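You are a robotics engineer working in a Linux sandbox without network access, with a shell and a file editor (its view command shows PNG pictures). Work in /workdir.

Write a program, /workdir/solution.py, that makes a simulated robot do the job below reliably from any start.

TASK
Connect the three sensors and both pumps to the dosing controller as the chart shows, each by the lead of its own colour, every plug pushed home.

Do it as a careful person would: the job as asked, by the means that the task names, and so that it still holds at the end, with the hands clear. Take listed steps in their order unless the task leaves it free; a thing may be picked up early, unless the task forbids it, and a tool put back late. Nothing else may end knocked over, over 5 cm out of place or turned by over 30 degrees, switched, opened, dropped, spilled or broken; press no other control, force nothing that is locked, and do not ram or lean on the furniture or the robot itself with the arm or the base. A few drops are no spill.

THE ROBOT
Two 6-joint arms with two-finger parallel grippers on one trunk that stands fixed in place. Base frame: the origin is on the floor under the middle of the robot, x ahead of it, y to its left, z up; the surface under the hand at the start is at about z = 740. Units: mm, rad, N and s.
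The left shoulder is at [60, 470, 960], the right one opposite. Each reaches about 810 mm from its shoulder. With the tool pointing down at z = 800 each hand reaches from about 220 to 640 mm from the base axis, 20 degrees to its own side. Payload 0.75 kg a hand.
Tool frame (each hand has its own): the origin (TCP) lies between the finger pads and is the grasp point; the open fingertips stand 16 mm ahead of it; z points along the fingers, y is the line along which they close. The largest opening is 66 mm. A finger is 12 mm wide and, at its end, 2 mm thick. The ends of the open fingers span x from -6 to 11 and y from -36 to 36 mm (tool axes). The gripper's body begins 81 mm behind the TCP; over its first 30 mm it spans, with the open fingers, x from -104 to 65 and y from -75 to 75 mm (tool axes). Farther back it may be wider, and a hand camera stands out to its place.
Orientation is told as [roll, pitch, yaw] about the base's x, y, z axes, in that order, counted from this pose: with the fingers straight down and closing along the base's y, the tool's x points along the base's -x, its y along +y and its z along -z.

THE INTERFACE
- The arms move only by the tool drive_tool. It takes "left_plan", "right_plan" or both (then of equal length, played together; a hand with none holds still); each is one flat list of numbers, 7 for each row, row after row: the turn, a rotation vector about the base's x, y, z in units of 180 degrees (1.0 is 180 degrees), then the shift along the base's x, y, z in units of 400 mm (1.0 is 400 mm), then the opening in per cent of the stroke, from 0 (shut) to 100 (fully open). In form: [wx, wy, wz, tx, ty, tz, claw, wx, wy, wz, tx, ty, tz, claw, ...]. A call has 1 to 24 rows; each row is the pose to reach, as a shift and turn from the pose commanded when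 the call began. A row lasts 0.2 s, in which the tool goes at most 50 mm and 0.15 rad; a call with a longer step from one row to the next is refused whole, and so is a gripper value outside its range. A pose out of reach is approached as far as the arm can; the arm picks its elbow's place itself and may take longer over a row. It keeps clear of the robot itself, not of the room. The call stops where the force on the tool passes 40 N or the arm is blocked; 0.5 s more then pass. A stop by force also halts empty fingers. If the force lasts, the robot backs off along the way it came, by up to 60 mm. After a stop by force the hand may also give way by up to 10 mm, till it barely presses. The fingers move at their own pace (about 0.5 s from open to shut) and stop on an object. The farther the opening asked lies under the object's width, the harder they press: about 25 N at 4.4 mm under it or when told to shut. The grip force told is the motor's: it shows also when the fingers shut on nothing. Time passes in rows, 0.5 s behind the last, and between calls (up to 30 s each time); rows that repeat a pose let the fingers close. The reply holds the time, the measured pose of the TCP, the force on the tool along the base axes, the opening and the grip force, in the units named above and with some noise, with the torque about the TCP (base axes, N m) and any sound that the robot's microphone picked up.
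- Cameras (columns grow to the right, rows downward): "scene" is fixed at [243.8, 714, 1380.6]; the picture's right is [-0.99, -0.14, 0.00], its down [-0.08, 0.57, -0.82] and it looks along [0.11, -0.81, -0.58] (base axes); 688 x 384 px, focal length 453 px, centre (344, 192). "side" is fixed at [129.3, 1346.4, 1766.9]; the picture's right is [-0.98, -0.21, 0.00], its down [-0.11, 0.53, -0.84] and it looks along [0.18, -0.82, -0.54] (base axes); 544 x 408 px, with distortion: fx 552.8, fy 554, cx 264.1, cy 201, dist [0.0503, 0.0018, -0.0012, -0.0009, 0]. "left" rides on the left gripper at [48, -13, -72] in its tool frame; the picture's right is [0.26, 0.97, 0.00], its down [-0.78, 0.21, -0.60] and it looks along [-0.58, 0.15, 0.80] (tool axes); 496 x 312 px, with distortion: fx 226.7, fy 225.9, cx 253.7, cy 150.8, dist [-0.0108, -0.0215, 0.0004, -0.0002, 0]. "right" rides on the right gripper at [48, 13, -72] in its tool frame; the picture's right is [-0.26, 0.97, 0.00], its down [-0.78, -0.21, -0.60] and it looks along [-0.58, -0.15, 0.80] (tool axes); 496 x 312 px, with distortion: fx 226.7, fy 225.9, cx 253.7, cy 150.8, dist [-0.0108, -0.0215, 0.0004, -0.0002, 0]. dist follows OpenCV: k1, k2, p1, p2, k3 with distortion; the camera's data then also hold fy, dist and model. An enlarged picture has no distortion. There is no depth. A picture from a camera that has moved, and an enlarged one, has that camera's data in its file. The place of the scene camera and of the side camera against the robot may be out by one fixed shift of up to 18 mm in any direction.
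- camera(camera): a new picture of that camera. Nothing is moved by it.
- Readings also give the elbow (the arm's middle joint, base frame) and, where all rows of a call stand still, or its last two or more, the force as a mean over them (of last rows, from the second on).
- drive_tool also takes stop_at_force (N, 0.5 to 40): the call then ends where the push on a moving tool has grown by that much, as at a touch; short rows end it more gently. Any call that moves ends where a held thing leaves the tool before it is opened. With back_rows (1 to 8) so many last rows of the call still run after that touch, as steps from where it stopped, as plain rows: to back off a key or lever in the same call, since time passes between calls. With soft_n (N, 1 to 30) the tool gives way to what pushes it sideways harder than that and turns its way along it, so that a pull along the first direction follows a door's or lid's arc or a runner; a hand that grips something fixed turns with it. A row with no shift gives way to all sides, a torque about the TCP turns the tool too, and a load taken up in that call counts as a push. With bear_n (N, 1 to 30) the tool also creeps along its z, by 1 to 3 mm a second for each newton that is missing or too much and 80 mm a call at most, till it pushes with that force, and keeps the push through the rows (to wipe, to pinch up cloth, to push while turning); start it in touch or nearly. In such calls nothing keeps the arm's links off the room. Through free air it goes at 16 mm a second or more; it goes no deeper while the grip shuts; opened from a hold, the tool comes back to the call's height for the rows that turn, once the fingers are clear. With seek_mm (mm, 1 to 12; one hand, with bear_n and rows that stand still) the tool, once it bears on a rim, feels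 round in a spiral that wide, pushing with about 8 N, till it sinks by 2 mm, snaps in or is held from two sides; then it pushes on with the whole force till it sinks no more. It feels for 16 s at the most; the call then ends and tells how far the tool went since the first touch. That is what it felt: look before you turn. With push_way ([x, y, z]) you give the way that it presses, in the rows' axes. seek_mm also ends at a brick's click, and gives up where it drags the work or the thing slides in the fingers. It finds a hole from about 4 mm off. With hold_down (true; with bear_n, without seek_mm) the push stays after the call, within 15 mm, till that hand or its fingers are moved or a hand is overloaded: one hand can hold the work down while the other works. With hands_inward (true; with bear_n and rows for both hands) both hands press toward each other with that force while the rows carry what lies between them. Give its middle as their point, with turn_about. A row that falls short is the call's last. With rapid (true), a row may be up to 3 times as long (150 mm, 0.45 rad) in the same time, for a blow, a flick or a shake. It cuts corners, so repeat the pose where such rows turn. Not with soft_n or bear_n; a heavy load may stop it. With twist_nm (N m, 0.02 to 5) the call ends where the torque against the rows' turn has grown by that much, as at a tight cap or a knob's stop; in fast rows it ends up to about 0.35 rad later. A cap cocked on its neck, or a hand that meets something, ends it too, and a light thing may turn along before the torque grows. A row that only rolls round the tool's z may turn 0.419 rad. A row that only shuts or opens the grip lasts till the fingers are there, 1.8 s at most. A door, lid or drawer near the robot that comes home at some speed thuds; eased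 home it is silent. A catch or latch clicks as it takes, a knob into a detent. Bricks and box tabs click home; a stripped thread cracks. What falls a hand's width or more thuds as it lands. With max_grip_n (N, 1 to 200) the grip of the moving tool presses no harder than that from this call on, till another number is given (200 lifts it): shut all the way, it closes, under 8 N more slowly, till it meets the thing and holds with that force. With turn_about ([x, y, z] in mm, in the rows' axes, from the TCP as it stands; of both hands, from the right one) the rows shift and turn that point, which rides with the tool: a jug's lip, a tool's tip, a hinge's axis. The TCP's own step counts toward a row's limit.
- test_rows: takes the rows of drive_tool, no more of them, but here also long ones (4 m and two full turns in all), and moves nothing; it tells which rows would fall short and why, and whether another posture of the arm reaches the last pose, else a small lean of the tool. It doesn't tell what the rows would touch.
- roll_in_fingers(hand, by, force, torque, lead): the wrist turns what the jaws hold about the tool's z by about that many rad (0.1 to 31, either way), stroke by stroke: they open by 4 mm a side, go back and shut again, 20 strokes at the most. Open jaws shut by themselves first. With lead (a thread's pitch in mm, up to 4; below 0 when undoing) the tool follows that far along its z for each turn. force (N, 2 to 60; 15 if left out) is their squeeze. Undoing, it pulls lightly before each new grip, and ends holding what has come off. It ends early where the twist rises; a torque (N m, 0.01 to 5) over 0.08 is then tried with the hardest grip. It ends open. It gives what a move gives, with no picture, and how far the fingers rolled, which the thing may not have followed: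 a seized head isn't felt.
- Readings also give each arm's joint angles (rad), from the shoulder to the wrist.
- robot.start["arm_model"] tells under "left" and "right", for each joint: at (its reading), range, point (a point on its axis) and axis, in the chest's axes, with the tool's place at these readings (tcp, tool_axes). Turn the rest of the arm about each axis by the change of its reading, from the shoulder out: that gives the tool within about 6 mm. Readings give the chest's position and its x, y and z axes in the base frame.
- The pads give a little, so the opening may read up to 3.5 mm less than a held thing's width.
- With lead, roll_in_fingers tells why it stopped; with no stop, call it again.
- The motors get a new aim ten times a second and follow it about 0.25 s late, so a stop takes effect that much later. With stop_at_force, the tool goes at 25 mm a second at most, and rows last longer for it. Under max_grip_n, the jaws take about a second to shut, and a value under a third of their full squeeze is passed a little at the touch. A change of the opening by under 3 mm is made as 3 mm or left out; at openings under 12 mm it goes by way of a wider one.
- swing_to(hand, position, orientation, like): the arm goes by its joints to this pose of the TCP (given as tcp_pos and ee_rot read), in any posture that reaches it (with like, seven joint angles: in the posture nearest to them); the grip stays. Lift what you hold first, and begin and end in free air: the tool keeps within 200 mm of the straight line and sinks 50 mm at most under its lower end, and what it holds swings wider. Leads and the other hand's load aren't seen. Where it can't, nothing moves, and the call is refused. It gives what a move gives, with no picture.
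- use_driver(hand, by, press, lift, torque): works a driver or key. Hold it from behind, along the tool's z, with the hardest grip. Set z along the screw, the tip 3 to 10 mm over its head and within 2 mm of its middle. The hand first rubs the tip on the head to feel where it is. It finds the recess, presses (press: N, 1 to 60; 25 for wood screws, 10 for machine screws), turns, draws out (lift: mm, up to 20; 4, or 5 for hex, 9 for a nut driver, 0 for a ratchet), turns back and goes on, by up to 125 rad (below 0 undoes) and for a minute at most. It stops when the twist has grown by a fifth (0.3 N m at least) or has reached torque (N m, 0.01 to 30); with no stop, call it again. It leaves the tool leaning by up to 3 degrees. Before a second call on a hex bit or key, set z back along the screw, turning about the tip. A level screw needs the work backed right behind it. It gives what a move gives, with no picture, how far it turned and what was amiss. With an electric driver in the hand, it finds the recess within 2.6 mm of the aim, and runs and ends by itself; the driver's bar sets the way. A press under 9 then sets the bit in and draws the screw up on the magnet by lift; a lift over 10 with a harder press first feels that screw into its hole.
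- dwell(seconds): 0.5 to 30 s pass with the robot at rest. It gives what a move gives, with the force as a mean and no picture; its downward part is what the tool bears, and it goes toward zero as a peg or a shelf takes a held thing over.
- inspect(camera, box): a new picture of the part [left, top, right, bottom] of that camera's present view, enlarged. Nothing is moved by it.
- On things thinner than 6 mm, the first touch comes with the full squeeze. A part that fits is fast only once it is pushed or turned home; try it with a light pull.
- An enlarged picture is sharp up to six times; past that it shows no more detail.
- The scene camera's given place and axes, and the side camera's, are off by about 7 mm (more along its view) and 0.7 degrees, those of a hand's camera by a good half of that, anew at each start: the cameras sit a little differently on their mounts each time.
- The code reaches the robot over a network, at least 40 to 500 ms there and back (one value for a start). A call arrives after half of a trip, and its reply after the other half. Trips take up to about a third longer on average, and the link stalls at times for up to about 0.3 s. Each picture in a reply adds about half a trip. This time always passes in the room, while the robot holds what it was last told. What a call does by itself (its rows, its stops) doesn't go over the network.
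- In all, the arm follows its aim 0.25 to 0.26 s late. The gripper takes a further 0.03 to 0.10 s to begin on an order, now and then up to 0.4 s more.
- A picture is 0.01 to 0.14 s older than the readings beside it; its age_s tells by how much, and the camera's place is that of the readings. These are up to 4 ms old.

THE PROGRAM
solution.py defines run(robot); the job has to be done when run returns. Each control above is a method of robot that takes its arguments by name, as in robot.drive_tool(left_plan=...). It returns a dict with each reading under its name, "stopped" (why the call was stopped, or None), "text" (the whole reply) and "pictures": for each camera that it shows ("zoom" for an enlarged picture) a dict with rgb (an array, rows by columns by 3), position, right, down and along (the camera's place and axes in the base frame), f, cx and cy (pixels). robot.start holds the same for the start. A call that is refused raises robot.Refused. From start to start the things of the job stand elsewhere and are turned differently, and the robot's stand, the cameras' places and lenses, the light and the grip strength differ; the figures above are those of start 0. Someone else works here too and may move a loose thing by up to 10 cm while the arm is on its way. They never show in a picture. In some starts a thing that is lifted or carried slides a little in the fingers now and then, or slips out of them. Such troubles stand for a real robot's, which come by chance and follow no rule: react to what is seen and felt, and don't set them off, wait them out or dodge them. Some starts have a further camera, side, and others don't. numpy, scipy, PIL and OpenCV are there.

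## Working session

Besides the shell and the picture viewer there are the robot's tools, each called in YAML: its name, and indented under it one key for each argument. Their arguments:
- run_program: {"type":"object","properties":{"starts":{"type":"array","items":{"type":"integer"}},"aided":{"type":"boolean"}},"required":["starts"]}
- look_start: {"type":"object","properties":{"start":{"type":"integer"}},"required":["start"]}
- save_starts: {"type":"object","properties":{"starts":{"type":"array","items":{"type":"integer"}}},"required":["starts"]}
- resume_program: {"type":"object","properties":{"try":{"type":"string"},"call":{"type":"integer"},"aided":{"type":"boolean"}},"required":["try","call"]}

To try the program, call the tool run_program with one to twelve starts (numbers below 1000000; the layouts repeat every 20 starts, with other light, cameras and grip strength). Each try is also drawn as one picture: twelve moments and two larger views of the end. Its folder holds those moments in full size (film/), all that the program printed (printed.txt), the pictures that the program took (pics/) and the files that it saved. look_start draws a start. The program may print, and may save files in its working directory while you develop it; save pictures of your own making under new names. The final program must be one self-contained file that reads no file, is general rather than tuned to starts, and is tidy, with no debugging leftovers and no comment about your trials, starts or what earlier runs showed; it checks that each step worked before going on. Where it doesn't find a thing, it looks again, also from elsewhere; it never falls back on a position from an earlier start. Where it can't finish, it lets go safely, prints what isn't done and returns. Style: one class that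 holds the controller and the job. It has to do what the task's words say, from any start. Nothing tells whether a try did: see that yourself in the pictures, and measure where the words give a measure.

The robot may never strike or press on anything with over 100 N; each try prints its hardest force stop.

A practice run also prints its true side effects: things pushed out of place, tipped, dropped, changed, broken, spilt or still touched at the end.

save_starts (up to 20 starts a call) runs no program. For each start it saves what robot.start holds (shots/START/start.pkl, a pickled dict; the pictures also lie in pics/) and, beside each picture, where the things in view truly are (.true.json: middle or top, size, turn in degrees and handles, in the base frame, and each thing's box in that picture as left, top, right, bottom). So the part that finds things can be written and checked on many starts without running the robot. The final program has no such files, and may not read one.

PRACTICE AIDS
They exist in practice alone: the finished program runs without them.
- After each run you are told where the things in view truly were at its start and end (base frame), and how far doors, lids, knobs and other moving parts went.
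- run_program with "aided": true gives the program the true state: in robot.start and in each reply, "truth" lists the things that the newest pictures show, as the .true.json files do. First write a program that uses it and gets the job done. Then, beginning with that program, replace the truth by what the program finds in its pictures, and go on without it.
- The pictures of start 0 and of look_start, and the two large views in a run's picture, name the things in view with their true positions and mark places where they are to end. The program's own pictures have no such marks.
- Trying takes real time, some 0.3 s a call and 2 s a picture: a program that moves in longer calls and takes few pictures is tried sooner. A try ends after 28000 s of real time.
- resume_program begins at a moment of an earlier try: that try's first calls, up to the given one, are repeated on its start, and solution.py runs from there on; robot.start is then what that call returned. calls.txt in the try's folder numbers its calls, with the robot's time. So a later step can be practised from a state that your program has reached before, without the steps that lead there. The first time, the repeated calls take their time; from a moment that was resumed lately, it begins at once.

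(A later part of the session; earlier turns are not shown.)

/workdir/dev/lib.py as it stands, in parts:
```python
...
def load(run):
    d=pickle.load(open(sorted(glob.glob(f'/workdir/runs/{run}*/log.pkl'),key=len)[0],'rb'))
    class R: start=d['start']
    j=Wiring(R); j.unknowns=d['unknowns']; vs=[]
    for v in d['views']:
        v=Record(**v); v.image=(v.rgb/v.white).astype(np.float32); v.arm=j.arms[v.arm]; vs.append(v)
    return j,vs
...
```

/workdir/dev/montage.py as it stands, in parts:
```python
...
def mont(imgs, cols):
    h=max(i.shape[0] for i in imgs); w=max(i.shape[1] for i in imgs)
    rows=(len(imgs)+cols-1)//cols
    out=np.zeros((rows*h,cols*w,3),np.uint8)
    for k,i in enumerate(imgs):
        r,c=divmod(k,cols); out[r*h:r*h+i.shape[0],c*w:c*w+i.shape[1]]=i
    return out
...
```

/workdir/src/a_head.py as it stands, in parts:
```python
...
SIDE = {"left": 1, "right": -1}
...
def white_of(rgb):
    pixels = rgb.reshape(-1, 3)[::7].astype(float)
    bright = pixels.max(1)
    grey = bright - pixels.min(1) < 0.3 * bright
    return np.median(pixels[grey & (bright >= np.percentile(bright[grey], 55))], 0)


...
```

```bash
cd /workdir; sed -n 1,360p src/c_job.py
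```

```text
    def travel(self, arm, tool, stride=35.0):
        """Goes to a pose, with the other arm out of the way."""
        for other in self.arms.values():
            if other is not arm:
                self.park(other)
        arm.working = True
        self.go_round(arm, tool, stride)

    def go_round(self, arm, tool, stride):
        """Goes to a pose, by way of higher poses if the straight way is too near to things."""
        start, points = self.true_tool(arm), self.outline(arm, arm.opening)
        enough = min(15, self.clearance(start, points) - 2, self.clearance(tool, points) - 2)
        routes = []
        for lift in (0, 30, 60, 100, 140):
            via = [self.stepped_back(arm, end, min(start[2, 3], tool[2, 3]) + lift) for end in (start, tool)] if lift else []
            postures = [arm.joints] + [backward(arm, waypoint) for waypoint in via + [tool]]
            if any(joints is None for joints in postures):
                continue
            gap = min(self.clearance(row, points) for first, last in zip(postures, postures[1:])
                      for row in self.path_between(arm, first, last, 20))
            routes.append((gap, -lift, via))
            if gap >= enough:
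                break
        if not routes or max(routes)[0] < enough - 8:
            raise RuntimeError("there is no clear way to a pose")
        self.move(arm, tool, stride, max(routes)[2])

    def stepped_back(self, arm, tool, height):
        """The pose raised to at least this height, drawn toward the open table and kept in reach."""
        lift = max(0, height - tool[2, 3])
        inward = np.clip(((STAND_FRONT + self.row()[0, 3]) / 2 - tool[0, 3]) / 300, -0.3, 0.3)
        tool = pose(lift * (Z + inward * X)) @ tool
        wrist = carried(tool, -Z * WRIST) - arm.points[1]
        return pose(-wrist * max(0, 1 - (FULL_STRETCH - 12) / np.linalg.norm(wrist))) @ tool

    def park(self, arm):
        if arm.working:
            self.go_round(arm, hand((250, 380 * arm.side, 1000), yaw=-25 * arm.side), 35.0)
            arm.working = False

    # ------------------------------------------------------------ judging poses

    def outline(self, arm, opening):
        """The hand's points, with those of the plug that it holds."""
        if arm.held is None:
            return hand_points(opening)
        plug = carried(arm.held, np.outer((-24, 0, 14, 28), X))
        return np.vstack([hand_points(2 * HALF_WIDTH), np.c_[plug, (4, 8, 8, 3)]])

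    def clearance(self, tool, points):
        """How far the hand keeps from the devices, the chart, the table, the stand and the plugged plugs."""
        if not self.row_found:
            return np.inf
        x, y, z = carried(inverse(self.row()) @ tool, points[:, :3]).T
        gaps = [np.max([-x, z - DEVICE_TOP, np.abs(y) - ROW_HALF_LENGTH], axis=0),
                np.maximum(CHART_BEHIND - x, z - CHART_TOP),
                z + SOCKET_HEIGHT + 12 * (points[:, 2] > -20),
                stand_gap(carried(tool, points[:, :3])) - 4]
        gaps += [np.linalg.norm([np.minimum(x + 45, 0), y - SOCKETS[key], z], axis=0) - 9 for key in self.plugged]
        return np.min(gaps - points[:, 3])

    def strain(self, arm, tool, points):
        """How awkward a pose is for the arm and how tight for the hand; infinite if it is not to be had."""
        stretch = np.linalg.norm(carried(tool, -Z * WRIST) - arm.points[1])
        joints = backward(arm, tool) if stretch < FULL_STRETCH - 12 else None
        if joints is None or joints[4] < 0.2 or np.any(np.abs(joints - arm.middle) > arm.travel - 0.12):
            return np.inf
        gap = self.clearance(tool, points)
        if tool[0, 3] < STAND_FRONT + 150:
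            as_sent = raised(forward(arm, joints - self.unknowns[arm.slots][:6]), -7)
            gap = min(gap, stand_gap(carried(as_sent, points[:, :3])).min() - KEEP_OFF)
        if gap < 1:
            return np.inf
        return np.sum(np.maximum(0, [(stretch - 520) / 35, (0.5 - joints[4]) / 0.2, (10 - gap) / 6]) ** 2)

    def aimed(self, arm, point, distance, lean, tilt, yaw):
        """The pose from which the camera sees a point clear of the fingers."""
        tool = hand(lean=lean, tilt=tilt, yaw=yaw)
        sight = arm.mount[:3, 3] + distance * np.array([-0.33, 0.08 * arm.side, 0.94])
        return pose(point - carried(tool, sight)) @ tool

    def seated(self, socket, colour, roll, depth):
        """The pose of a plug whose tip is this deep in a socket."""
        return socket @ pose(X * (depth - HALF_LENGTH - PIN[colour]), roll=roll * DEG)

    def best_roll(self, arm, key, held):
        """The easiest roll about the socket's axis for putting a held plug in: (cost, roll)."""
        socket, points, choices = self.socket(key), hand_points(30), []
        for roll in range(-40, 41, 10):
            home, before = (self.seated(socket, key[0], roll, depth) @ inverse(held) for depth in (PIN[key[0]], -30))
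            cost = self.strain(arm, home, points) + self.strain(arm, raised(before, 20), points) / 4
            choices.append((cost + (roll / 25) ** 2, roll))
        return min(choices)

    def go_to_see(self, point, distance, stances):
        """Goes to the easiest stance (cost, arm, tilt, yaw) that has a point in view; gives its arm."""
        choices = []
        for cost, arm, tilt, yaw in stances:
            tool = self.aimed(arm, point, distance, 0, tilt, yaw)
            choices.append((cost + self.strain(arm, tool, hand_points(arm.opening)) + (not arm.working), arm, tool))
        cost, arm, tool = cheapest(choices)
        if cost == np.inf:
            return None
        self.travel(arm, tool)
        return arm

    # ------------------------------------------------------------ finding the devices

    def calibrate(self, arm):
        """Finds the camera's place on the hand, the row of sockets, and the errors of the arm."""
        views = []
        for x, y, z in ((300, 200, 920), (280, 100, 940), (260, 300, 900), (320, 160, 980), (240, 180, 900)):
            self.travel(arm, hand((x, y * arm.side, z)))
            views.append(self.look_at(arm, (8, 0, 15), 2.0))
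            if len(views) > 1 and self.calibrate_mount(arm, views):
                break
        for x, y, yaw in ((540, 60, -10), (480, -40, -30), (580, 200, 0), (460, 140, -20), (620, 20, -20)):
            if self.row_found:
                break
            self.travel(arm, self.aimed(arm, (x, y * arm.side, TABLE + SOCKET_HEIGHT), 320, 0, 30, yaw * arm.side))
            self.sight_rings(self.look_at(arm, (20, 0, 15), 1.2), rough=True)
        if not self.row_found:
            raise RuntimeError("the sockets were not found")
        sightings = 0
        for y, distance, lean, tilt, yaw in ((70, 230, 0, 32, -25), (240, 200, 15, 30, 15), (120, 190, -20, 22, -5),
                                             (40, 200, 10, 35, -45), (250, 250, 0, 25, -15), (180, 260, 0, 35, 0)):
            tool = self.aimed(arm, carried(self.row(), Y * y * arm.side), distance, lean * arm.side, tilt,
                              yaw * arm.side + heading(self.row()) / DEG)
            if sightings < 4 and self.strain(arm, tool, hand_points(STROKE)) < np.inf:
                self.travel(arm, tool)
                sightings += bool(self.sight_rings(self.look_at(arm, (20, 0, 15), 1.2), rough=True))

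    # ------------------------------------------------------------ finding the plugs

    def open_sockets(self, colour):
        return [key for key in SOCKETS if key[0] == colour and key not in self.plugged]

    @staticmethod
    def in_clear_view(view, points):
        """Whether points lie well within the picture, and clear of the fingers."""
        x, _, z = ((points - view.camera[:3, 3]) @ view.tool[:3, :3]).T
        return in_picture(view, project(view, points), 12) & (-x < 0.5 * z)

    def note_plugs(self, view):
        """Brings the list of loose plugs up to date with a view of the table."""
        cords, eye = cords_in(view), view.camera[:3, 3]
        for colour in HUE:
            seated = [carried(self.socket(key), -X * 16) for key in self.plugged if key[0] == colour]

            def wanted(place):
                x, y, _ = carried(inverse(self.row()), place)
                sight = (place - eye) / np.linalg.norm(place - eye)
                return ((x < -4 or abs(y) > ROW_HALF_LENGTH) and np.linalg.norm(place - eye) < 480
                        and all(np.linalg.norm(np.cross(sight, plug - eye)) > 18 for plug in seated))

            count = len(self.open_sockets(colour))
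            found = lying_plugs(view, colour, wanted) if count else []
            for plug in found:
                plug.fresh = bool(self.in_clear_view(view, plug.pose[:3, 3]))
                note_room(view, cords, plug)
            kept = [plug for plug in self.loose if plug.colour == colour
                    and not self.in_clear_view(view, plug.pose[:3, 3])]
            for plug in found:
                twins = [old for old in kept if np.linalg.norm(old.pose[:3, 3] - plug.pose[:3, 3]) < 15]
                if plug.fresh or not any(old.fresh for old in twins):
                    kept = [old for old in kept if not any(old is twin for twin in twins)] + [plug]
            kept.sort(key=lambda plug: -plug.quality - 0.15 * plug.fresh)
            self.loose = [plug for plug in self.loose if plug.colour != colour] + kept[:count]
        view.cords = cords
        self.table_views = [view] + self.table_views[:7]

    def overlook(self, place, yaw, distance, arms):
        """Looks down on a place on the table from the easiest pose that is turned about this way."""
        arm = self.go_to_see(place, distance, [((turn / 90) ** 2 + (tilt + 10) / 30, arm, tilt, yaw / DEG + turn)
                                               for arm in arms for turn in range(-180, 180, 20)
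                                               for tilt in (-10, 5, 20)])
        if arm:
            self.note_plugs(self.look(arm))

    def search(self, colours, thorough):
        """Looks over the table until the plugs of these colours, or at least one of them, are known."""
        missing = sum(len(self.open_sockets(colour)) for colour in colours)
        side = 1 if sum(SOCKETS[colour, "device"] for colour in colours) > 0 else -1
        x, y, _ = self.row()[:3, 3]
        places = [(x - 170, y + along * side, -90 * side) for along in (50, 170, -60, 290)]
        if thorough:
            places += [(x - back, y + along * side, 0) for back in (70, 200, 320) for along in (100, 330, -130)]
            places += [(x - 170, y + along * side, -90 * side) for along in (420, -200, -340)]
        for x, y, yaw in places:
            if sum(plug.colour in colours for plug in self.loose) >= (1 if thorough else missing):
                return
            self.overlook(np.array([max(x, STAND_FRONT + 50), y, TABLE]), (yaw + 55 * side * self.vain_searches) * DEG,
                          290 - 30 * self.vain_searches, self.arms.values())
        self.vain_searches += thorough and not self.loose

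    # ------------------------------------------------------------ choosing what to do next

    def socket_for(self, plug):
        """A free socket for a plug; of two plugs, each gets the one that leaves the lead uncrossed."""
        keys = sorted(self.open_sockets(plug.colour), key=SOCKETS.get)
        others = [other for other in self.loose if other.colour == plug.colour and other is not plug]
        if len(keys) == 1 or not others:
            return max(keys, key=lambda key: key[1] == "device")
        left = plug.pose[:3, 1] + others[0].pose[:3, 1]
        return keys[int(left @ (plug.pose[:3, 3] - others[0].pose[:3, 3]) > 0)]

    def plan_for(self, plug):
        """The best hand and grip for a plug; a grip that can't put it in may still serve to move it."""
        key, flat = self.socket_for(plug), pose(plug.pose[:3, 3], yaw=heading(plug.pose))
        roll, pitch, _ = rotation_vector(flat[:3, :3].T @ plug.pose[:3, :3]) / DEG
        points = hand_points(plug.opening)
        best = Record(cost=np.inf, plug=plug, key=key, arm=None)
        for arm, tilt in itertools.product(self.arms.values(), (22, 17, 27, 12, 32, 2, -12)):
            cost, lean = min((self.strain(arm, flat @ grip_on_plug(lean, tilt, plug.shift), points)
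                              + ((lean - roll / 2) / 12) ** 2, lean) for lean in (0, 8, -8, 16, -16, 24, -24, 32, -32))
            cost += min(((tilt + pitch - 22) / 12) ** 2, 3) + 0.5 * (not arm.working)
            cost += 2 * sum(self.failed_grips.count((key, arm.name, tilt + near)) for near in (-5, 0, 5))
            if cost < best.cost:
                held = inverse(grip_on_plug(0, tilt + pitch - 3, plug.shift + 3))
                cost += min(10, self.best_roll(arm, key, held)[0])
            if cost < best.cost:
                best = Record(cost=cost, plug=plug, key=key, arm=arm, lean=lean, tilt=tilt)
        return best

    def choose(self):
        """The next plug: one that lies clear, near the devices, and hasn't given trouble."""
        def cost(plan):
            plug = plan.plug
            distance = -carried(inverse(self.row()), plug.pose[:3, 3])[0]
            return (0.15 * min(plan.cost, 50) + 3 * plug.crowding + 5 * plug.covered + 4 * (1 - plug.quality)
                    + distance / 30 + 3 * self.setbacks[plug.colour] - 0.5 * plug.fresh
                    + 2 * bool(plan.arm and not plan.arm.working))

        for _ in range(12):
            if not self.loose:
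                self.search([colour for colour in HUE if self.open_sockets(colour)], thorough=True)
            if not self.loose:
                break
            plan = min(map(self.plan_for, self.loose), key=cost)
            plug = plan.plug
            if plug.fresh:
                return plan
            self.forget(plug)
            self.overlook(plug.pose[:3, 3], heading(plug.pose), 220, [plan.arm] if plan.arm else self.arms.values())
        raise RuntimeError("no loose plug was seen clearly")

    def forget(self, plug):
        self.loose = [other for other in self.loose if other is not plug]

    # ------------------------------------------------------------ picking a plug up

    @staticmethod
    def above(plan, height):
        """The pose of the planned grip, drawn back along the fingers' lean to this height."""
        flat = pose(plan.plug.pose[:3, 3], yaw=heading(plan.plug.pose))
        flat[2, 3] = max(flat[2, 3] - 0.5, TABLE + 5.5)
        lift = pose(rotation(X * plan.lean * DEG) @ Z * height)
        return flat @ lift @ grip_on_plug(plan.lean, plan.tilt, plan.plug.shift)

    def close_look(self, plan):
        """Goes to just above a plug and looks at it again from there."""
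        arm, plug = plan.arm, plan.plug
        arm.opening = 32
        self.travel(arm, self.above(plan, 48))
        view = self.look_at(arm, carried(inverse(self.true_tool(arm)), plug.pose[:3, 3]), 1.8)
        found = lying_plugs(view, plug.colour, lambda place: np.linalg.norm(place - plug.pose[:3, 3]) < 25)
        found = [seen for seen in found if seen.pose[:3, 0] @ plug.pose[:3, 0] > 0.9]
        if not found:
            plug.fresh = False
            raise RuntimeError("the plug is no longer where it was")
        seen = min(found, key=lambda seen: np.linalg.norm(seen.pose[:3, 3] - plug.pose[:3, 3]))
        plug.pose = seen.pose
        note_room(view, cords_in(view), plug)

    def pick(self, plan, picky):
        """Grips a plug and lifts it; if picky, it lets go again, and gives False, where it catches another lead."""
        arm, plug = plan.arm, plan.plug
        arm.opening = plug.opening
        self.snags[plug.colour] += 1
        self.lower(arm, lambda height: self.above(plan, height))
        width = self.set_opening(arm, 0)
        if not NARROWEST_GRIP < width < WIDEST_GRIP:
            raise RuntimeError(f"the fingers hold {width} mm, not a plug")
        held = squeezed(inverse(self.true_tool(arm)) @ plug.pose, width)
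        if picky and other_lead_caught(self.look_at(arm, held[:3, 3], 3.0), plug.colour, held, width):
            self.release(arm)
            return False
        arm.held = held
        self.forget(plug)
        clear = self.above(plan, 25)
        self.move(arm, self.stepped_back(arm, clear, clear[2, 3] + 45), 12, via=[clear])
        self.measure_held(arm, plug.colour, self.look_at(arm, arm.held[:3, 3], 3.0))
        self.snags[plug.colour] = 0
        return True

    def lower(self, arm, above):
        """Brings the open fingers down round a thing; `above` gives the pose at each height over it."""
        self.move(arm, above(30))
        self.servo(arm, above(16), 2.5, tries=3)
        self.unsettle()
        self.move(arm, above(7), 6)
        if self.miss(arm, above(7))[2] > -5 or self.force(arm)[2] < 20:
            self.servo(arm, above(0), 2.0, 6, tries=2)
        if np.linalg.norm(self.miss(arm, above(0))) > 7:
            raise RuntimeError("something is in the way of the fingers")

    def unsettle(self):
        """Marks all loose plugs as possibly moved."""
        for plug in self.loose:
            plug.fresh = False

    def measure_held(self, arm, colour, view):
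        """Finds how the plug sits between the fingers, where it may have slid and turned."""
        if self.width(arm) < NARROWEST_GRIP:
            raise RuntimeError("the plug has slipped out")
        guess = view.tool @ squeezed(arm.held, self.width(arm))
        spread = (3, 1.2, 3, 0.03 + askew(self.width(arm)) / 3, 0.12, 0.03)
        plug, quality = fit_plug(view, colour, guess, spread)
        to_beat = quality + 0.08
        for x, z, pitch in grid((0, -6, 6), (0, -4), (0, -0.25, 0.25, -0.5, 0.5))[1:]:
            if quality > 0.68:
                break
            other, agreement = fit_plug(view, colour, guess @ pose((x, 0, z), pitch=pitch), spread)
            if agreement > max(quality, to_beat):
                plug, quality = other, agreement
        if quality < 0.45:
            raise RuntimeError("the plug can't be made out between the fingers")
        arm.held = inverse(view.tool) @ plug

    def tug(self, plug):
        """Draws a plug that is covered or hard to get at into the open by its cord."""
        self.snags[plug.colour] = 0
        self.tugs[plug.colour, len(self.open_sockets(plug.colour))] += 1
        self.overlook(carried(plug.pose, -X * 100), heading(plug.pose), 270, self.arms.values())
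        view, points, choices = self.table_views[0], hand_points(18), []
        for index, place in list(enumerate(cord_behind(view, plug)))[1::2]:
            beside = carried(place, grid((-8, 0, 8), (-12, -9, -6, 6, 9, 12), (0,)))
            crowding = sampled(view.cords, project(view, beside)[None]).mean()
            for arm, turn, lean in itertools.product(self.arms.values(), (0, np.pi), (0, 8, -8)):
                tool = raised(place, 2) @ pose(yaw=turn) @ grip_on_plug(lean, 0, 0)
                cost = self.strain(arm, tool, points) + index / 5 + 20 * crowding + abs(lean) / 8 + (not arm.working)
                choices.append((cost, arm, tool, 8 * index + 32))
        cost, arm, tool, length = cheapest(choices or [(np.inf, None, None, None)])
        if cost == np.inf:
            raise RuntimeError("the cord can't be gripped")
        goal = self.tug_goal(arm, plug, tool, length)
        arm.opening = 18
        self.travel(arm, raised(tool, 48))
        self.lower(arm, lambda height: raised(tool, height))
        if self.set_opening(arm, 0) < 0.5:
            raise RuntimeError("the fingers missed the cord")
        self.move(arm, raised(goal, 8), 15, via=[raised(tool, 15), raised(goal, 15)])
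        self.release(arm)

    def tug_goal(self, arm, plug, tool, length):
        """Where to take a cord that is gripped this far from its plug, without straining its other end."""
        def openness(place):
            return min(place[0] - STAND_FRONT, -carried(inverse(self.row()), place)[0], 100)
```

```bash
cd /workdir; sed -n 361,703p src/c_job.py
```

```text
        start, points, choices = plug.pose[:3, 3], hand_points(30), [(np.inf, None)]
        anchors = [carried(self.socket(key), -X * 40) for key in self.plugged if key[0] == plug.colour]
        for shift in grid(range(-210, 211, 30), range(-210, 211, 30), (0,)):
            goal = pose(shift) @ tool
            way = (goal[:3, 3] - start) * [1, 1, 0]
            distance = np.linalg.norm(way)
            drawn = distance - length
            if drawn < 90 and all(np.linalg.norm(goal[:3, 3] - anchor) < CORD_LENGTH - length for anchor in anchors):
                end = pose(start + way / max(distance, 1) * max(drawn, 25), yaw=np.arctan2(-way[1], -way[0]))
                gain = openness(end[:3, 3]) + min(drawn, 70) / 2 - 60 * self.clutter(end)
                choices.append((self.strain(arm, raised(goal, 8), points) * 3 + np.linalg.norm(shift) / 7 - gain, goal))
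        cost, goal = cheapest(choices)
        if cost == np.inf:
            raise RuntimeError("there is no room to draw the cord")
        return goal

    # ------------------------------------------------------------ putting a plug in

    def sight_socket(self, arm, key):
        """Looks at the held plug and its socket together; gives the socket's pose as the arm knows it."""
        view = self.look_at(arm, carried(arm.held, X * 4), 2.7)
        self.sight_rings(view, learn=False)
        self.measure_held(arm, key[0], view)
        return self.true_tool(arm, view.joints) @ inverse(view.tool) @ self.socket(key)

    def tip_of(self, arm, target):
        """Where the tip of the held plug is in the frame of the socket that it is to go into."""
        return carried(inverse(target.socket) @ self.true_tool(arm) @ arm.held, X * (HALF_LENGTH + PIN[target.colour]))

    def holding(self, arm, target, tip):
        """The tool's pose that puts the tip of the held plug at this place in the socket's frame."""
        return self.seated(target.socket @ pose(tip), target.colour, target.roll, 0) @ inverse(arm.held)

    def press(self, arm, target, tip, force, guided):
        """Goes toward a place and presses along the pin; tells whether the plug clicked.

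        Each joint is led ahead by what it will yield to the force and, when the hole guides
        the pin, by the friction that it meets on the straight way in.
        """
        tool = self.holding(arm, target, tip)
        start = self.joints_for(arm, pose(-3 * target.socket[:3, 0]) @ tool) if guided else arm.joints
        command, _ = self.command_for(arm, self.joints_for(arm, tool), start)
        point = arm.held @ pose(X * (HALF_LENGTH + PIN[target.colour]))
        levers = jacobian(lambda joints: forward(arm, joints) @ point, arm.joints)[:3]
        command += levers.T @ target.socket[:3, 0] * force / self.STIFFNESS
        path = self.path_between(arm, arm.command, command, 2.5)[-12:]
        self.drive(arm, path + path[-1:])
        if self.width(arm) < NARROWEST_GRIP:
            raise RuntimeError("the plug has slipped out")
        return "snap" in self.reply["text"] or "click" in self.reply["text"]

    def push_home(self, arm, target, aim):
        """Feels the pin into its hole and pushes it on, ever harder; tells whether it clicked home."""
        home, stalls, tip = PIN[target.colour], 0, self.tip_of(arm, target)
        for _ in range(18):
            depth, off = tip[0], tip[1:] - aim
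            if depth < 1.2:
                push = (3.5 + 2 * stalls, *(aim - 0.5 * off * bool(stalls))), 0, False
            elif depth < 3.5 and stalls % 2 and np.linalg.norm(off) > 0.7:
                push = (depth + 2, *(aim - 0.5 * off)), 3, False
            elif depth < home - 5.5:
                push = (depth + 3, *aim), 6 + 4 * stalls, True
            else:
                push = (depth + 1.5, *aim), 13 + 4 * stalls, True
            clicked = self.press(arm, target, *push)
            tip = self.tip_of(arm, target)
            if clicked:
                self.press(arm, target, (tip[0] + 1, *aim), 12, True)
                return True
            stalls = 0 if tip[0] - depth > 2.5 else stalls + (tip[0] - depth < 1)
            patience = 5 if 1.2 < tip[0] < home + 0.5 and not self.reply["stopped"] else 2
            if stalls > patience or np.linalg.norm(tip[1:] - aim) > 4:
                break
        return False

    def line_up(self, arm, key, target, aim):
        """Brings the pin to just before its hole, looking again while the plug shifts in the fingers."""
        for _ in range(4):
            for depth in (-17, -8):
                self.move(arm, self.holding(arm, target, (depth, *aim)))
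            held = arm.held
            target.socket = self.sight_socket(arm, key)
            if np.linalg.norm(change_between(held, arm.held) * [1, 1, 1, 30, 30, 30]) < 3.5:
                break
            cost, target.roll = self.best_roll(arm, key, arm.held)
            if cost == np.inf:
                raise RuntimeError("the plug has turned too far in the fingers")
        self.move(arm, self.holding(arm, target, (-2.5, *aim)))

    def shed_cord(self, arm, target):
        """Draws the plug back and points its pin down, so that a cord that lies across the pin slides off."""
        points, choices = self.outline(arm, 0), []
        for back, height, pitch in grid((80, 120, 160, 200), (50, 80), (60, 45, 30)):
            tool = target.socket @ pose((-back, 0, height), pitch=pitch * DEG) @ inverse(arm.held)
            choices.append((self.strain(arm, tool, points) + (back - height) / 60 - pitch / 8, tool))
        cost, tool = cheapest(choices)
        self.move(arm, self.holding(arm, target, (-45, 0, 20)), 15)
        if cost < np.inf:
            self.travel(arm, tool, 20)

    def insert(self, arm, key, roll):
        """Brings the held plug to a socket and pushes it home."""
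        target = Record(socket=self.socket(key), colour=key[0], roll=roll)
        for aims in ([(0, 0.3)], [(0, 0.3), (0.8, 1.0)], [(0, 0.3), (-0.8, -0.6)]):
            self.travel(arm, self.holding(arm, target, (-42, 0, 30)), 20)
            self.sight_rings(self.look_at(arm, (0, 0, 15), 1.4))
            target.socket = self.socket(key)
            self.move(arm, self.holding(arm, target, (-26, 0, 3)), 15)
            for aim in np.array(aims):
                self.line_up(arm, key, target, aim)
                home = self.push_home(arm, target, aim)
                self.ease_off(arm)
                if home:
                    self.plugged[key] = target.roll
                    return
                self.draw_out(arm, target)
            self.shed_cord(arm, target)
        raise RuntimeError("the plug does not go in")

    def draw_out(self, arm, target):
        self.move(arm, self.holding(arm, target, (-10, *self.tip_of(arm, target)[1:])), 4)

    def ease_off(self, arm):
        """Takes the push off the arm, where it stands."""
        self.drive(arm, self.path_between(arm, arm.command, arm.joints + arm.lag[:, 0], 8.0)[-20:])

    def release(self, arm):
        """Opens the fingers and draws them straight back."""
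        self.set_opening(arm, 30)
        arm.held = None
        clear = self.true_tool(arm) @ pose(-Z * 30)
        self.move(arm, self.stepped_back(arm, clear, clear[2, 3] + 25), 15, via=[clear])

    def connect(self, plan):
        """Takes a plug to its socket, unless it has to be freed or gripped anew first."""
        arm, key, plug = plan.arm, plan.key, plan.plug
        self.close_look(plan)
        picky = self.tugs[plug.colour, len(self.open_sockets(plug.colour))] < 2
        if (picky and plug.covered) or not self.pick(plan, picky):
            self.tug(plug)
            return
        cost, roll = self.best_roll(arm, key, arm.held)
        if cost > 10:
            self.lay_down(arm, key)
            return
        self.insert(arm, key, roll)
        self.release(arm)
        gap = self.gap_seen(arm, key)
        if gap is not None and gap > GAP_ALLOWED:
            self.check(key)

    # ------------------------------------------------------------ making sure that a plug is home

    def gap_seen(self, arm, key):
        """How far a plug stands out of its socket: infinite if the socket is empty, None if unclear."""
        view = self.look_at(arm, carried(inverse(self.true_tool(arm)) @ self.socket(key), -X * 8), 2.2)
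        ring = self.sight_rings(view).get(key, 0)
        socket, fits = self.socket(key), []
        for yaw in (0, 0.17, -0.17):
            home = self.seated(socket @ pose(X * 5, yaw=yaw), key[0], self.plugged[key], PIN[key[0]] - 5)
            for back, roll in itertools.product((0, 5, 10), (0, 0.5, -0.5)):
                guess = home @ pose(-X * back, roll=roll)
                plug, quality = fit_plug(view, key[0], guess, (3, 0.5, 0.5, 0.2, 0.02, 0.02))
                fits.append((quality - back / 100 - abs(yaw) / 2, -carried(inverse(socket) @ plug, X * HALF_LENGTH)[0]))
            if max(fits)[0] > 0.6:
                break
        quality, gap = max(fits)
        if ring and quality > 0.42:
            return gap
        return np.inf if ring > 40 else None

    def gap_of(self, key):
        """Looks at a plug, from other sides if need be; one that stays unclear counts as a little out."""
        for turn in (0, 40, -40):
            arm = self.go_to_see(self.socket(key)[:3, 3], 165,
                                 [(abs(aside) / 20 + abs(tilt - 22) / 10, arm, tilt, turn + aside)
                                  for arm in self.arms.values() for tilt in (22, 32, 12) for aside in (0, 20, -20)])
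            gap = self.gap_seen(arm, key) if arm else None
            if gap is not None:
                return gap
        return 2 * GAP_ALLOWED

    def put_right(self, key, gap, anew):
        """Takes hold of a plug in its socket and pushes it on, or draws it out and puts it in anew."""
        grips = [(arm, inverse(grip_on_plug(0, tilt, 0))) for arm in self.arms.values() for tilt in (22, 12, 32)]
        cost, roll, arm, held = cheapest([(*self.best_roll(arm, key, held), arm, held) for arm, held in grips])
        if cost == np.inf:
            raise RuntimeError("the plug can't be reached")
        depth = PIN[key[0]] - gap

        def above(height):
            return self.seated(self.socket(key), key[0], roll, depth) @ inverse(held) @ pose(-Z * height)

        arm.opening = 28
        self.travel(arm, above(48))
        self.sight_rings(self.look_at(arm, (0, 0, 50), 1.6))
        self.lower(arm, above)
        if self.set_opening(arm, 0) < NARROWEST_GRIP:
            del self.plugged[key]
            raise RuntimeError("the plug is not in its socket")
        arm.held, self.plugged[key] = held, roll
        target = Record(socket=self.socket(key), colour=key[0], roll=roll)
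        target.socket = target.socket @ pose(self.tip_of(arm, target) - X * depth)
        if anew:
            self.draw_out(arm, target)
            del self.plugged[key]
            self.shed_cord(arm, target)
            self.insert(arm, key, roll)
        else:
            self.push_home(arm, target, np.zeros(2))
            self.ease_off(arm)
        self.release(arm)

    def check(self, key):
        """Makes sure that a plug is home, by a push or by plugging it anew; tells whether it was so."""
        for anew in (False, True):
            gap = self.gap_of(key)
            if gap <= GAP_ALLOWED:
                return not anew
            if gap == np.inf:
                del self.plugged[key]
                break
            self.put_right(key, gap, anew)
        return False

    # ------------------------------------------------------------ putting a plug aside

    def clutter(self, place):
        """The share of the table round a plug's pose that leads covered when it was last seen."""
        points = carried(place, grid(range(-24, 29, 4), range(-24, 25, 4), (-4,)))
        shares = np.full(len(points), 0.1)
        for view in self.table_views[::-1]:
            seen = self.in_clear_view(view, points)
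            shares[seen] = sampled(view.cords, project(view, points)[None])[0][seen]
        return shares.mean()

    def lay_down(self, arm, key):
        """Lays the held plug on a free place from which it can be taken to its socket."""
        grip = grip_on_plug(0, 22, 0)
        taker = min(self.arms.values(), key=lambda other: self.best_roll(other, key, inverse(grip))[0])
        points, choices = hand_points(30), []
        for back, along, yaw in grid((100, 130, 160, 200, 240), range(-150, 151, 30), range(-90, 91, 30)):
            place = self.socket(key) @ pose((-back, along, 7 - SOCKET_HEIGHT), yaw=yaw * DEG)
            cost = self.strain(arm, place @ inverse(arm.held), points) + self.strain(taker, place @ grip, points)
            if cost < np.inf:
                choices.append((cost + 30 * self.clutter(place) + (back + abs(along) + abs(yaw)) / 150, place))
        if not choices:
            raise RuntimeError("there is no place to lay the plug down")
        place = cheapest(choices)[1]
        tool = place @ inverse(arm.held)
        self.travel(arm, raised(tool, 55), 20)
        self.move(arm, raised(tool, 12), 15)
        self.move(arm, raised(tool, 1), 6)
        self.release(arm)
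        self.expect_plug(key[0], place)

    def expect_plug(self, colour, place):
        self.loose.append(Record(colour=colour, pose=place, quality=0.8, fresh=False, covered=False,
                                 crowding=0, shift=0, opening=28))

    def put_back(self, arm, key):
        """Draws the held plug away from the sockets and lays it down."""
        tool = self.true_tool(arm)
        back = 20 * self.row()[:3, 0] * (carried(inverse(self.row()), tool[:3, 3])[0] > -70)
        self.move(arm, self.stepped_back(arm, pose(-back) @ tool, 815), 10, via=[pose(-back) @ tool])
        self.lay_down(arm, key)

    def let_go(self, key):
        """After a step that failed: puts down whatever a hand holds, and lifts the hand clear."""
        self.unsettle()
        for arm in self.arms.values():
            if arm.held is not None and key not in self.plugged:
                if self.width(arm) > NARROWEST_GRIP and self.attempt(self.put_back, arm, key):
                    continue
                if arm.held is not None:
                    place = self.true_tool(arm) @ arm.held
                    self.expect_plug(key[0], pose((*place[:2, 3], TABLE + 7), yaw=heading(place)))
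            if arm.opening == 0 or self.true_tool(arm)[2, 3] < TABLE + 65:
                self.attempt(self.release, arm)

    # ------------------------------------------------------------ the job

    def attempt(self, step, *arguments):
        """Runs a step; gives False, and prints why, if it goes wrong."""
        try:
            return step(*arguments) is not False
        except (RuntimeError, ValueError, self.robot.Refused) as trouble:
            print(f"{step.__name__.replace('_', ' ')}: {trouble}")
            return False

    def prepare(self):
        for arm, colours in (("left", ("blue", "yellow", "green")), ("right", ("purple", "red"))):
            self.calibrate(self.arms[arm])
            self.search(colours, thorough=False)

    def next_plug(self):
        """Connects one more plug, or at least brings one to a better place."""
        plan = self.choose()
        if plan.arm is None or self.snags[plan.plug.colour] > 1:
            self.setbacks[plan.plug.colour] += 0.5
            worked = self.attempt(self.tug, plan.plug)
        else:
            worked = self.attempt(self.connect, plan)
            self.failed_grips += [(plan.key, plan.arm.name, plan.tilt)] * (not worked)
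        if not worked:
            self.setbacks[plan.plug.colour] += 1
            self.let_go(plan.key)

    def check_all(self):
        """Looks at every plug; gives those that were not home."""
        side = 1 if self.arms["left"].working else -1
        doubtful = []
        for key in sorted(self.plugged, key=lambda key: -side * SOCKETS[key]):
            if not self.attempt(self.check, key):
                doubtful.append(key)
                self.let_go(key)
        return doubtful

    def work(self):
        """Connects the plugs and looks them over, until all are home; gives those that are not."""
        steps, doubtful = 0, []
        for _ in range(5):
            while len(self.plugged) < len(SOCKETS) and steps < 45 and self.vain_searches < 3 and self.jolts < 15:
                steps += 1
                self.attempt(self.next_plug)
            doubtful = self.check_all()
            if not doubtful or self.jolts >= 15:
                break
        return [key for key in SOCKETS if key not in self.plugged or key in doubtful]

    def run(self):
        ready = any(self.attempt(self.prepare) for _ in range(3))
        left = self.work() if ready else list(SOCKETS)
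        for arm in self.arms.values():
            self.attempt(self.park, arm)
        for colour, end in left:
            print(f"not done: the {colour} lead is not home in the {DEVICE[colour] if end == 'device' else end}")
        if not left:
            print("all ten plugs are home")


def run(robot):
    Wiring(robot).run()
```

```bash
cd /workdir; cat dev/debug.py; cat dev/lib.py; cat dev/t34.py; cat dev/build.sh; cat dev/sum.py
```

```text
# ================================================================ development hooks
import pickle, time, copy, traceback, os
np.set_printoptions(suppress=True, precision=1, linewidth=200)
LOG = []; DRIVES = []; STATES = {}; _T0 = time.time(); _OUT = open("dbg.txt", "w")
def dbg(*a):
    print(*a, file=_OUT, flush=True)
def _wrap(name, after=None, before=None):
    if not hasattr(Wiring, name): return
    old = getattr(Wiring, name)
    def new(self, *a, **k):
        if before: before(self, *a, **k)
        try: r = old(self, *a, **k)
        except RuntimeError as e:
            if not hasattr(e, "told"): e.told = 1; dbg(f"XX c{self.robot._n} t{self.reply['t']} {name}: {e}")
            raise
        if after: after(self, r, *a, **k)
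        return r
    new.__name__ = name; setattr(Wiring, name, new)
def _look(self, view, arm, box=None):
    view.n = len(LOG); view.t = self.reply.get("t"); view.call = self.robot._n; view.truth = self.reply.get("truth")
    view.unknowns = self.unknowns.copy(); view.held = arm.held; view.kind = traceback.extract_stack()[-3].name
    if view.kind == "look_at": view.kind = traceback.extract_stack()[-4].name
    LOG.append(view)
_wrap("look", _look)
def _key(k): return k[0][:2] + k[1][0]
def _rings(self, seen, view, **k):
    d = change_between(self.true_tool(view.arm, view.joints), view.tool); view.seen = seen; view.unknowns = self.unknowns.copy()
    dbg(f"  rings v{view.n}", {_key(k): v for k, v in seen.items()}, "local", d[:3], d[3:] / DEG, "row", self.unknowns[36:39], round(self.unknowns[39] / DEG, 2))
_wrap("sight_rings", _rings)
def _move(self, r, arm, tool, *a, **k):
    d = change_between(tool, self.true_tool(arm))
    dbg(f"    move {arm.name} c{self.robot._n} t{self.reply['t']} to", tool[:3, 3], "err", d[:3], d[3:] / DEG, "F", self.reply[arm.name + "_ft_force"], "via" * bool(k.get("via") or len(a) > 1 and a[1]))
_wrap("move", _move)
def _drive(self, r, arm, path, k={}):
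    DRIVES.append(dict(call=self.robot._n, arm=arm.name, joints=arm.joints.copy(), command=arm.command.copy(), lag=arm.lag.copy(), options=k, reply={a: b for a, b in self.reply.items() if a != 'pictures'}))
    extra = [l for l in self.reply["text"].split("\n") if not l.startswith(("t:", "left", "right", "chest", "stops so far", "hardest"))]
    if extra: dbg(f"  !! c{self.robot._n} t{self.reply['t']}", extra)
_wrap("drive", _drive)
def _plug(p): return f"{p.colour[:2]}({p.pose[0,3]:.0f},{p.pose[1,3]:.0f},{p.pose[2,3]:.0f} h{heading(p.pose)/DEG:.0f} q{p.quality:.2f} c{p.crowding:.1f}{'C' * bool(getattr(p, 'covered', 0))}{'*' * p.fresh})"
_wrap("note_plugs", lambda s, r, v: dbg(f"  table v{v.n}", *map(_plug, s.loose)))
_wrap("calibrate_mount", lambda s, r, arm, v: dbg("mount", arm.name, r, s.unknowns[arm.slots][12:15]))
_wrap("calibrate", lambda s, r, arm: dbg("calibrated", arm.name, s.unknowns[arm.slots][:12] / DEG, s.unknowns[arm.slots][12:15]))
_wrap("choose", lambda s, p: dbg(f"PLAN c{s.robot._n} t{s.reply['t']}", _key(p.key), p.arm and p.arm.name, _plug(p.plug), p.arm and f"lean {p.lean} tilt {p.tilt} cost {p.cost:.1f}"), lambda s: snap(s))
_wrap("close_look", lambda s, r, p: (setattr(LOG[-1], "plug", p.plug.pose), dbg(f"  close v{LOG[-1].n}", _plug(p.plug), p.plug.shift, p.plug.opening)))
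_wrap("set_opening", lambda s, w, arm, o: dbg(f"  jaws {o} -> {w}", s.reply[arm.name + "_grasp_force"]))
_caught = other_lead_caught
def other_lead_caught(view, *a):
    r = _caught(view, *a)
    if r: dbg(f" CAUGHT v{view.n}")
    return r
_FIT = []; _fit_plug = fit_plug
def fit_plug(*a, **k):
    r = _fit_plug(*a, **k); _FIT.append(r); return r
def _held(s, r, arm, colour, v):
    d = inverse(v.held) @ arm.held; v.plug = v.tool @ arm.held; v.colour = colour
    dbg(f"  held v{v.n} q{max(f[1] for f in _FIT):.2f} n{len(_FIT)} change", d[:3, 3], rotation_vector(d[:3, :3]) / DEG)
_wrap("measure_held", _held, lambda *a: _FIT.clear())
_wrap("push_home", lambda s, r, *a: dbg("  PUSH", r), lambda s, arm, target, aim: dbg("  push from", s.tip_of(arm, target), "aim", aim))
_wrap("press", lambda s, r, arm, target, tip, force, guided: dbg(f"   press c{s.robot._n} f{force:.0f}{'g' * guided} want", np.array(tip), "tip", s.tip_of(arm, target), "F", s.reply[arm.name + "_ft_force"]))
_wrap("insert", None, lambda s, arm, key, roll: (snap(s), dbg(f" INSERT c{s.robot._n}", _key(key), "roll", roll)))
def _home(s, r, arm, key):
    v = LOG[-1]; p, q = max(_FIT, key=lambda f: f[1]); v.plug = p; d = inverse(s.seated(s.socket(key), key[0], s.plugged[key], PIN[key[0]])) @ p
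    dbg(f" HOME v{v.n}", _key(key), r if r is None else round(r, 1), f"q{q:.2f} ring {getattr(v, 'seen', {}).get(key)}", d[:3, 3], rotation_vector(d[:3, :3]) / DEG)
_wrap("gap_seen", _home, lambda *a: _FIT.clear())
for _n in ("pick", "connect", "go_round", "let_go", "prepare", "check", "next_plug", "release", "put_back"): _wrap(_n)
_wrap("shed_cord", None, lambda s, *a: dbg(f" SHED c{s.robot._n}"))
_wrap("lay_down", None, lambda s, arm, key: dbg(f" LAY c{s.robot._n}", _key(key)))
_wrap("put_right", None, lambda s, key, gap, anew: dbg(f" AGAIN c{s.robot._n}", _key(key), round(gap, 1), "ANEW" * anew))
_wrap("tug", None, lambda s, p: dbg(f" TUG c{s.robot._n}", _plug(p)))
_wrap("tug_goal", lambda s, g, arm, p, tool, length: dbg("  tug", arm.name, tool[:3, 3], "to", g[:3, 3], "length", length))
_wrap("check_all", None, lambda s: (snap(s), dbg(f"CHECK c{s.robot._n} t{s.reply['t']}")))
def snap(j):
    d = {k: v for k, v in vars(j).items() if k not in ("robot", "prepare")}
    d["reply"] = {k: v for k, v in j.reply.items() if k != "pictures"}
    d["table_views"] = [Record(**{**vars(v), "image": np.zeros(v.image.shape[:2] + (0,)), "cords": v.cords.astype(np.uint8)}) for v in j.table_views]
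    import zlib; STATES[j.robot._n] = zlib.compress(pickle.dumps(d))
def restore(robot, run, call):
    import glob, zlib
    states, start = pickle.load(open(glob.glob(f"/workdir/runs/{run}*/states.pkl")[0], "rb"))
    class Proxy:
        def __getattr__(self, k): return getattr(robot, k)
    p = Proxy(); p.start = start
    j = Wiring(p); vars(j).update(pickle.loads(zlib.decompress(states[call])))
    assert abs(j.reply["t"] - robot.start["t"]) < 0.7, (j.reply["t"], robot.start["t"], "resume from the snapshot's number less one")
    if not isinstance(j.failed_grips, list): j.failed_grips = []
    for q in j.loose:
        if not hasattr(q, "covered"): q.covered = False; q.fresh = False
    for v in j.table_views: v.cords = v.cords.astype(np.float32)
    return j
def save(job):
    out = []
    for v in LOG:
        d = dict(vars(v)); d["rgb"] = np.clip(v.image * v.arm.white + 0.5, 0, 255).astype(np.uint8); d["white"] = v.arm.white; d["arm"] = v.arm.name; del d["image"]; d.pop("cords", 0); out.append(d)
    pickle.dump(dict(views=out, start={k: v for k, v in job.robot.start.items()}, unknowns=job.unknowns, drives=DRIVES), open("log.pkl", "wb"))
    pickle.dump((STATES, job.robot.start), open("states.pkl", "wb"))
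    dbg("END plugged", len(job.plugged), "setbacks", dict(+job.setbacks), "calls", job.robot._n, "t", job.reply["t"], "wall", round(time.time() - _T0), "cpu", round(time.process_time()))
RESUME = None
def run(robot):
    resumed = RESUME and robot.start["t"] > 1
    job = restore(robot, *RESUME) if resumed else Wiring(robot)
    if resumed: job.prepare = lambda: None
    try: job.run()
    except Exception: dbg(traceback.format_exc()); raise
    finally: vars(job).pop("prepare", 0); save(job)
import pickle, sys, glob, numpy as np, cv2
sys.path.insert(0,'/workdir/dev')
from montage import mont
exec(open('/workdir/src/a_head.py').read()+open('/workdir/src/b_core.py').read()+open('/workdir/src/c_job.py').read())
np.set_printoptions(suppress=True, precision=2, linewidth=200)
def load(run):
    d=pickle.load(open(sorted(glob.glob(f'/workdir/runs/{run}*/log.pkl'),key=len)[0],'rb'))
    class R: start=d['start']
    j=Wiring(R); j.unknowns=d['unknowns']; vs=[]
    for v in d['views']:
        v=Record(**v); v.image=(v.rgb/v.white).astype(np.float32); v.arm=j.arms[v.arm]; vs.append(v)
    return j,vs
def canvas(v,k=2,gain=1.0):
    im=np.clip(v.image*200*gain,0,255).astype(np.uint8)[...,::-1]
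    return cv2.resize(im,None,fx=k,fy=k,interpolation=cv2.INTER_CUBIC)
def dots(im,v,pts,col=(0,0,255),k=2,r=1):
    for p in np.atleast_2d(project(v,pts)):
        cv2.circle(im,(int(round((p[0]+.5)*k-.5)),int(round((p[1]+.5)*k-.5))),r,col,-1)
exec(open('/workdir/dev/lib.py').read())
import os
ims=[]
for d in sorted(glob.glob('/workdir/runs/01[459]_start*')):
    run=os.path.basename(d); D=pickle.load(open(d+'/log.pkl','rb'))
    for arm in SIDE:
        w=white_of(D['start']['pictures'][arm]['rgb']); vs=[v for v in D['views'] if v['arm']==arm]
        if not vs: continue
        ws=np.array([white_of(v['rgb']) for v in vs]); r=ws/ws[:,1:2]
        print(run,arm[0],w,(w/w[1])[[0,2]],'views',np.median(r,0)[[0,2]],'range',np.percentile(r[:,2],[2,98]),'level',np.percentile(ws[:,1],[5,50,95]).round())
    if run.endswith('t20'):
        ims=[D['start']['pictures'][a]['rgb'][...,::-1] for a in SIDE]+[D['views'][i]['rgb'][...,::-1] for i in (0,2,5,6)]
cv2.imwrite('dev/m.png',mont([np.ascontiguousarray(i) for i in ims],3))
#!/bin/bash
cd /workdir; cat src/a_head.py > solution.py; printf '\n\n' >> solution.py; cat src/b_core.py src/c_job.py >> solution.py
if [ "$1" != final ]; then cat dev/debug.py >> solution.py; fi
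if [ -n "$2" ]; then echo "RESUME = ('$1', $2)" >> solution.py; fi
python3 -m py_compile solution.py
import sys,glob,re
for d in sorted(glob.glob(f'/workdir/runs/{sys.argv[1]}*')):
    print('=====',d.split('/')[-1]); out=[]; presses=0
    for l in open(d+'/dbg.txt'):
        l=l.rstrip()
        if l.startswith('   press'): presses+=1
        m=re.match(r'PLAN c(\d+) t(\S+) (\w+) (\w+) (\w+)\((.*?),(.*?),(\S+) h(\S+) q(\S+) c(\S+)\) (.*)',l)
        if m: out.append(f"\nc{m[1]} {m[3]} {m[4][0]} ({m[6]},{m[7]} h{m[9]} c{m[11][:-1]}) "+m[12].replace('lean ','l').replace(' tilt ',' t').replace(' cost ',' $')); presses=0
        elif l.startswith('  PUSH'): out.append(f" P{presses}{'+' if 'True' in l else '-'}"); presses=0
        elif l.startswith(' HOME'): w=l.split(); out.append(f" {w[2] if chk else 'gap'}={w[3]}" if (chk:=any('CHECK' in o for o in out[-30:])) or 1 else '')
        elif l.startswith('  jaws 0') and float(l.split()[3])>13.5: out.append(' w'+l.split()[3])
        elif l.startswith('CHECK'): out.append('\n'+l)
        elif l.startswith(('XX',' LAY',' SHED',' TUG',' AGAIN',' CAUGHT','  tug')): out.append(' ['+l.strip()[:110]+']')
        elif l.startswith('  !!') and 'snap' not in l[:40] or 'stopped' in l and l.startswith('  !!'): out.append(' [!'+('40N' if '40 N' in l else l[4:110])+']')
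        elif l.startswith(('END','Trace','  File','mount left False','mount right False')) or 'Error' in l: out.append('\n'+l)
    print(''.join(out))
```

```bash
cd /workdir; cat > dev/t40.py <<'EOF'
exec(open('/workdir/dev/lib.py').read())
import os
rows=[]
for d in sorted(glob.glob('/workdir/shots/*/start.pkl'),key=lambda s:int(s.split('/')[-2])):
    n=int(d.split('/')[-2]); S=pickle.load(open(d,'rb'))
    for arm in SIDE:
        rgb=S['pictures'][arm]['rgb']; w=white_of(rgb)
        clip=(rgb.max(2)>=253).mean()
        g=cv2.cvtColor(rgb,cv2.COLOR_RGB2GRAY).astype(np.float32)
        noise=np.median(np.abs(g-cv2.blur(g,(3,3))))
        gr=np.hypot(cv2.Sobel(g,-1,1,0),cv2.Sobel(g,-1,0,1)); 
        rows.append((n,arm[0],*w,clip,noise,np.percentile(gr,99.8)/w[1],rgb.shape[1],S['pictures'][arm]['f']))
print(len(rows))
A=np.array([r[2:] for r in rows])
def show(title,key,k=8):
    print(title)
    for r in sorted(rows,key=key)[:k]: print('  ',r[0],r[1],np.array(r[2:]))
show('darkest',lambda r:r[3]); show('clipped',lambda r:-r[5],14); show('noisy',lambda r:-r[6]/r[3],5); show('blur',lambda r:r[7],5)
show('warm',lambda r:r[4]/r[2],5); show('cold',lambda r:-r[4]/r[2],5)
print(np.percentile(A,[0,5,50,95,100],axis=0))
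EOF
python3 dev/t40.py
```

```text
160
darkest
   94 r [137.   126.   111.     0.     1.     3.26 496.   226.7 ]
   51 r [137.   130.   115.     0.     1.56   2.56 496.   226.7 ]
   41 l [140.   133.   121.     0.     0.67   2.44 496.   226.7 ]
   16 r [147.   134.   115.     0.     0.56   2.02 496.   226.7 ]
   96 r [138.   134.   114.     0.     0.89   2.86 496.   226.7 ]
   74 r [134.   136.   125.     0.     0.67   2.6  496.   226.7 ]
   78 r [140.   136.   118.     0.     1.22   2.5  496.   226.7 ]
   49 r [136.   137.   128.     0.     0.89   2.42 496.   226.7 ]
clipped
   20 l [255.   255.   253.     0.42   1.     2.32 496.   226.7 ]
   75 r [237.   233.   209.     0.05   1.67   2.43 496.   226.7 ]
   5 l [215.   219.   197.     0.01   0.56   1.85 496.   226.7 ]
   42 l [215.   217.   217.     0.     1.     2.41 496.   226.7 ]
   2 r [196.   205.   190.     0.     0.67   2.69 496.   226.7 ]
   60 l [207.   201.   179.     0.     0.78   2.93 496.   226.7 ]
   1 r [193.   192.   174.     0.     0.89   2.27 496.   226.7 ]
   8 r [194.   193.   174.     0.     0.78   2.8  496.   226.7 ]
   68 l [215.   198.   169.     0.     0.89   2.69 496.   226.7 ]
   69 r [220.   216.   193.     0.     1.44   2.83 496.   226.7 ]
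   55 r [201.   197.   175.     0.     1.11   2.63 496.   226.7 ]
   95 l [206.  209.  193.    0.    1.    2.3 496.  226.7]
   2 l [197.   193.   172.     0.     0.89   3.07 496.   226.7 ]
   7 l [206.   201.   182.     0.     0.78   2.05 496.   226.7 ]
noisy
   51 r [137.   130.   115.     0.     1.56   2.56 496.   226.7 ]
   9 r [168.   156.   135.     0.     1.56   2.49 496.   226.7 ]
   48 l [167.   170.   154.     0.     1.67   3.   496.   226.7 ]
   10 l [148.   149.   142.     0.     1.44   2.96 496.   226.7 ]
   39 l [152.   152.   143.     0.     1.44   2.31 496.   226.7 ]
blur
   5 l [215.   219.   197.     0.01   0.56   1.85 496.   226.7 ]
   65 r [176.   168.   146.     0.     0.67   1.95 496.   226.7 ]
   40 l [187.   178.   160.     0.     1.44   1.97 496.   226.7 ]
   90 l [180.   180.   164.     0.     0.56   1.97 496.   226.7 ]
   16 r [147.   134.   115.     0.     0.56   2.02 496.   226.7 ]
warm
   79 r [192.   168.   142.     0.     0.78   2.8  496.   226.7 ]
   57 l [162.   142.   122.     0.     1.22   2.41 496.   226.7 ]
   59 l [186.   168.   143.     0.     0.56   2.3  496.   226.7 ]
   8 l [182.   165.   141.     0.     1.33   2.53 496.   226.7 ]
   15 l [200.   182.   156.     0.     1.22   2.56 496.   226.7 ]
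cold
   46 l [133.   171.   185.     0.     0.56   2.54 496.   226.7 ]
   19 l [178.   183.   189.     0.     1.33   2.61 496.   226.7 ]
   42 l [215.   217.   217.     0.     1.     2.41 496.   226.7 ]
   14 l [144.   151.   144.     0.     0.56   2.58 496.   226.7 ]
   19 r [166.   174.   166.     0.     0.67   2.22 496.   226.7 ]
[[133.   126.   111.     0.     0.44   1.85 496.   226.7 ]
 [139.9  137.   123.9    0.     0.56   2.04 496.   226.7 ]
 [168.   166.   150.     0.     0.89   2.54 496.   226.7 ]
 [207.05 204.   189.05   0.     1.56   3.05 496.   226.7 ]
 [255.   255.   253.     0.42   1.67   3.26 496.   226.7 ]]
```

```bash
cd /workdir; cat > dev/t41.py <<'EOF'
exec(open('/workdir/dev/lib.py').read())
ims=[]
for n,a in ((20,'left'),(20,'right'),(75,'right'),(46,'left'),(46,'right'),(94,'right'),(51,'right'),(79,'right'),(19,'left')):
    S=pickle.load(open(f'shots/{n}/start.pkl','rb')); im=np.ascontiguousarray(S['pictures'][a]['rgb'][...,::-1]); cv2.putText(im,f'{n}{a[0]}',(5,20),0,0.7,(0,0,255),2); ims.append(im)
cv2.imwrite('dev/m.png',mont(ims,3))
EOF
python3 dev/t41.py
```

```text
(no output)
```

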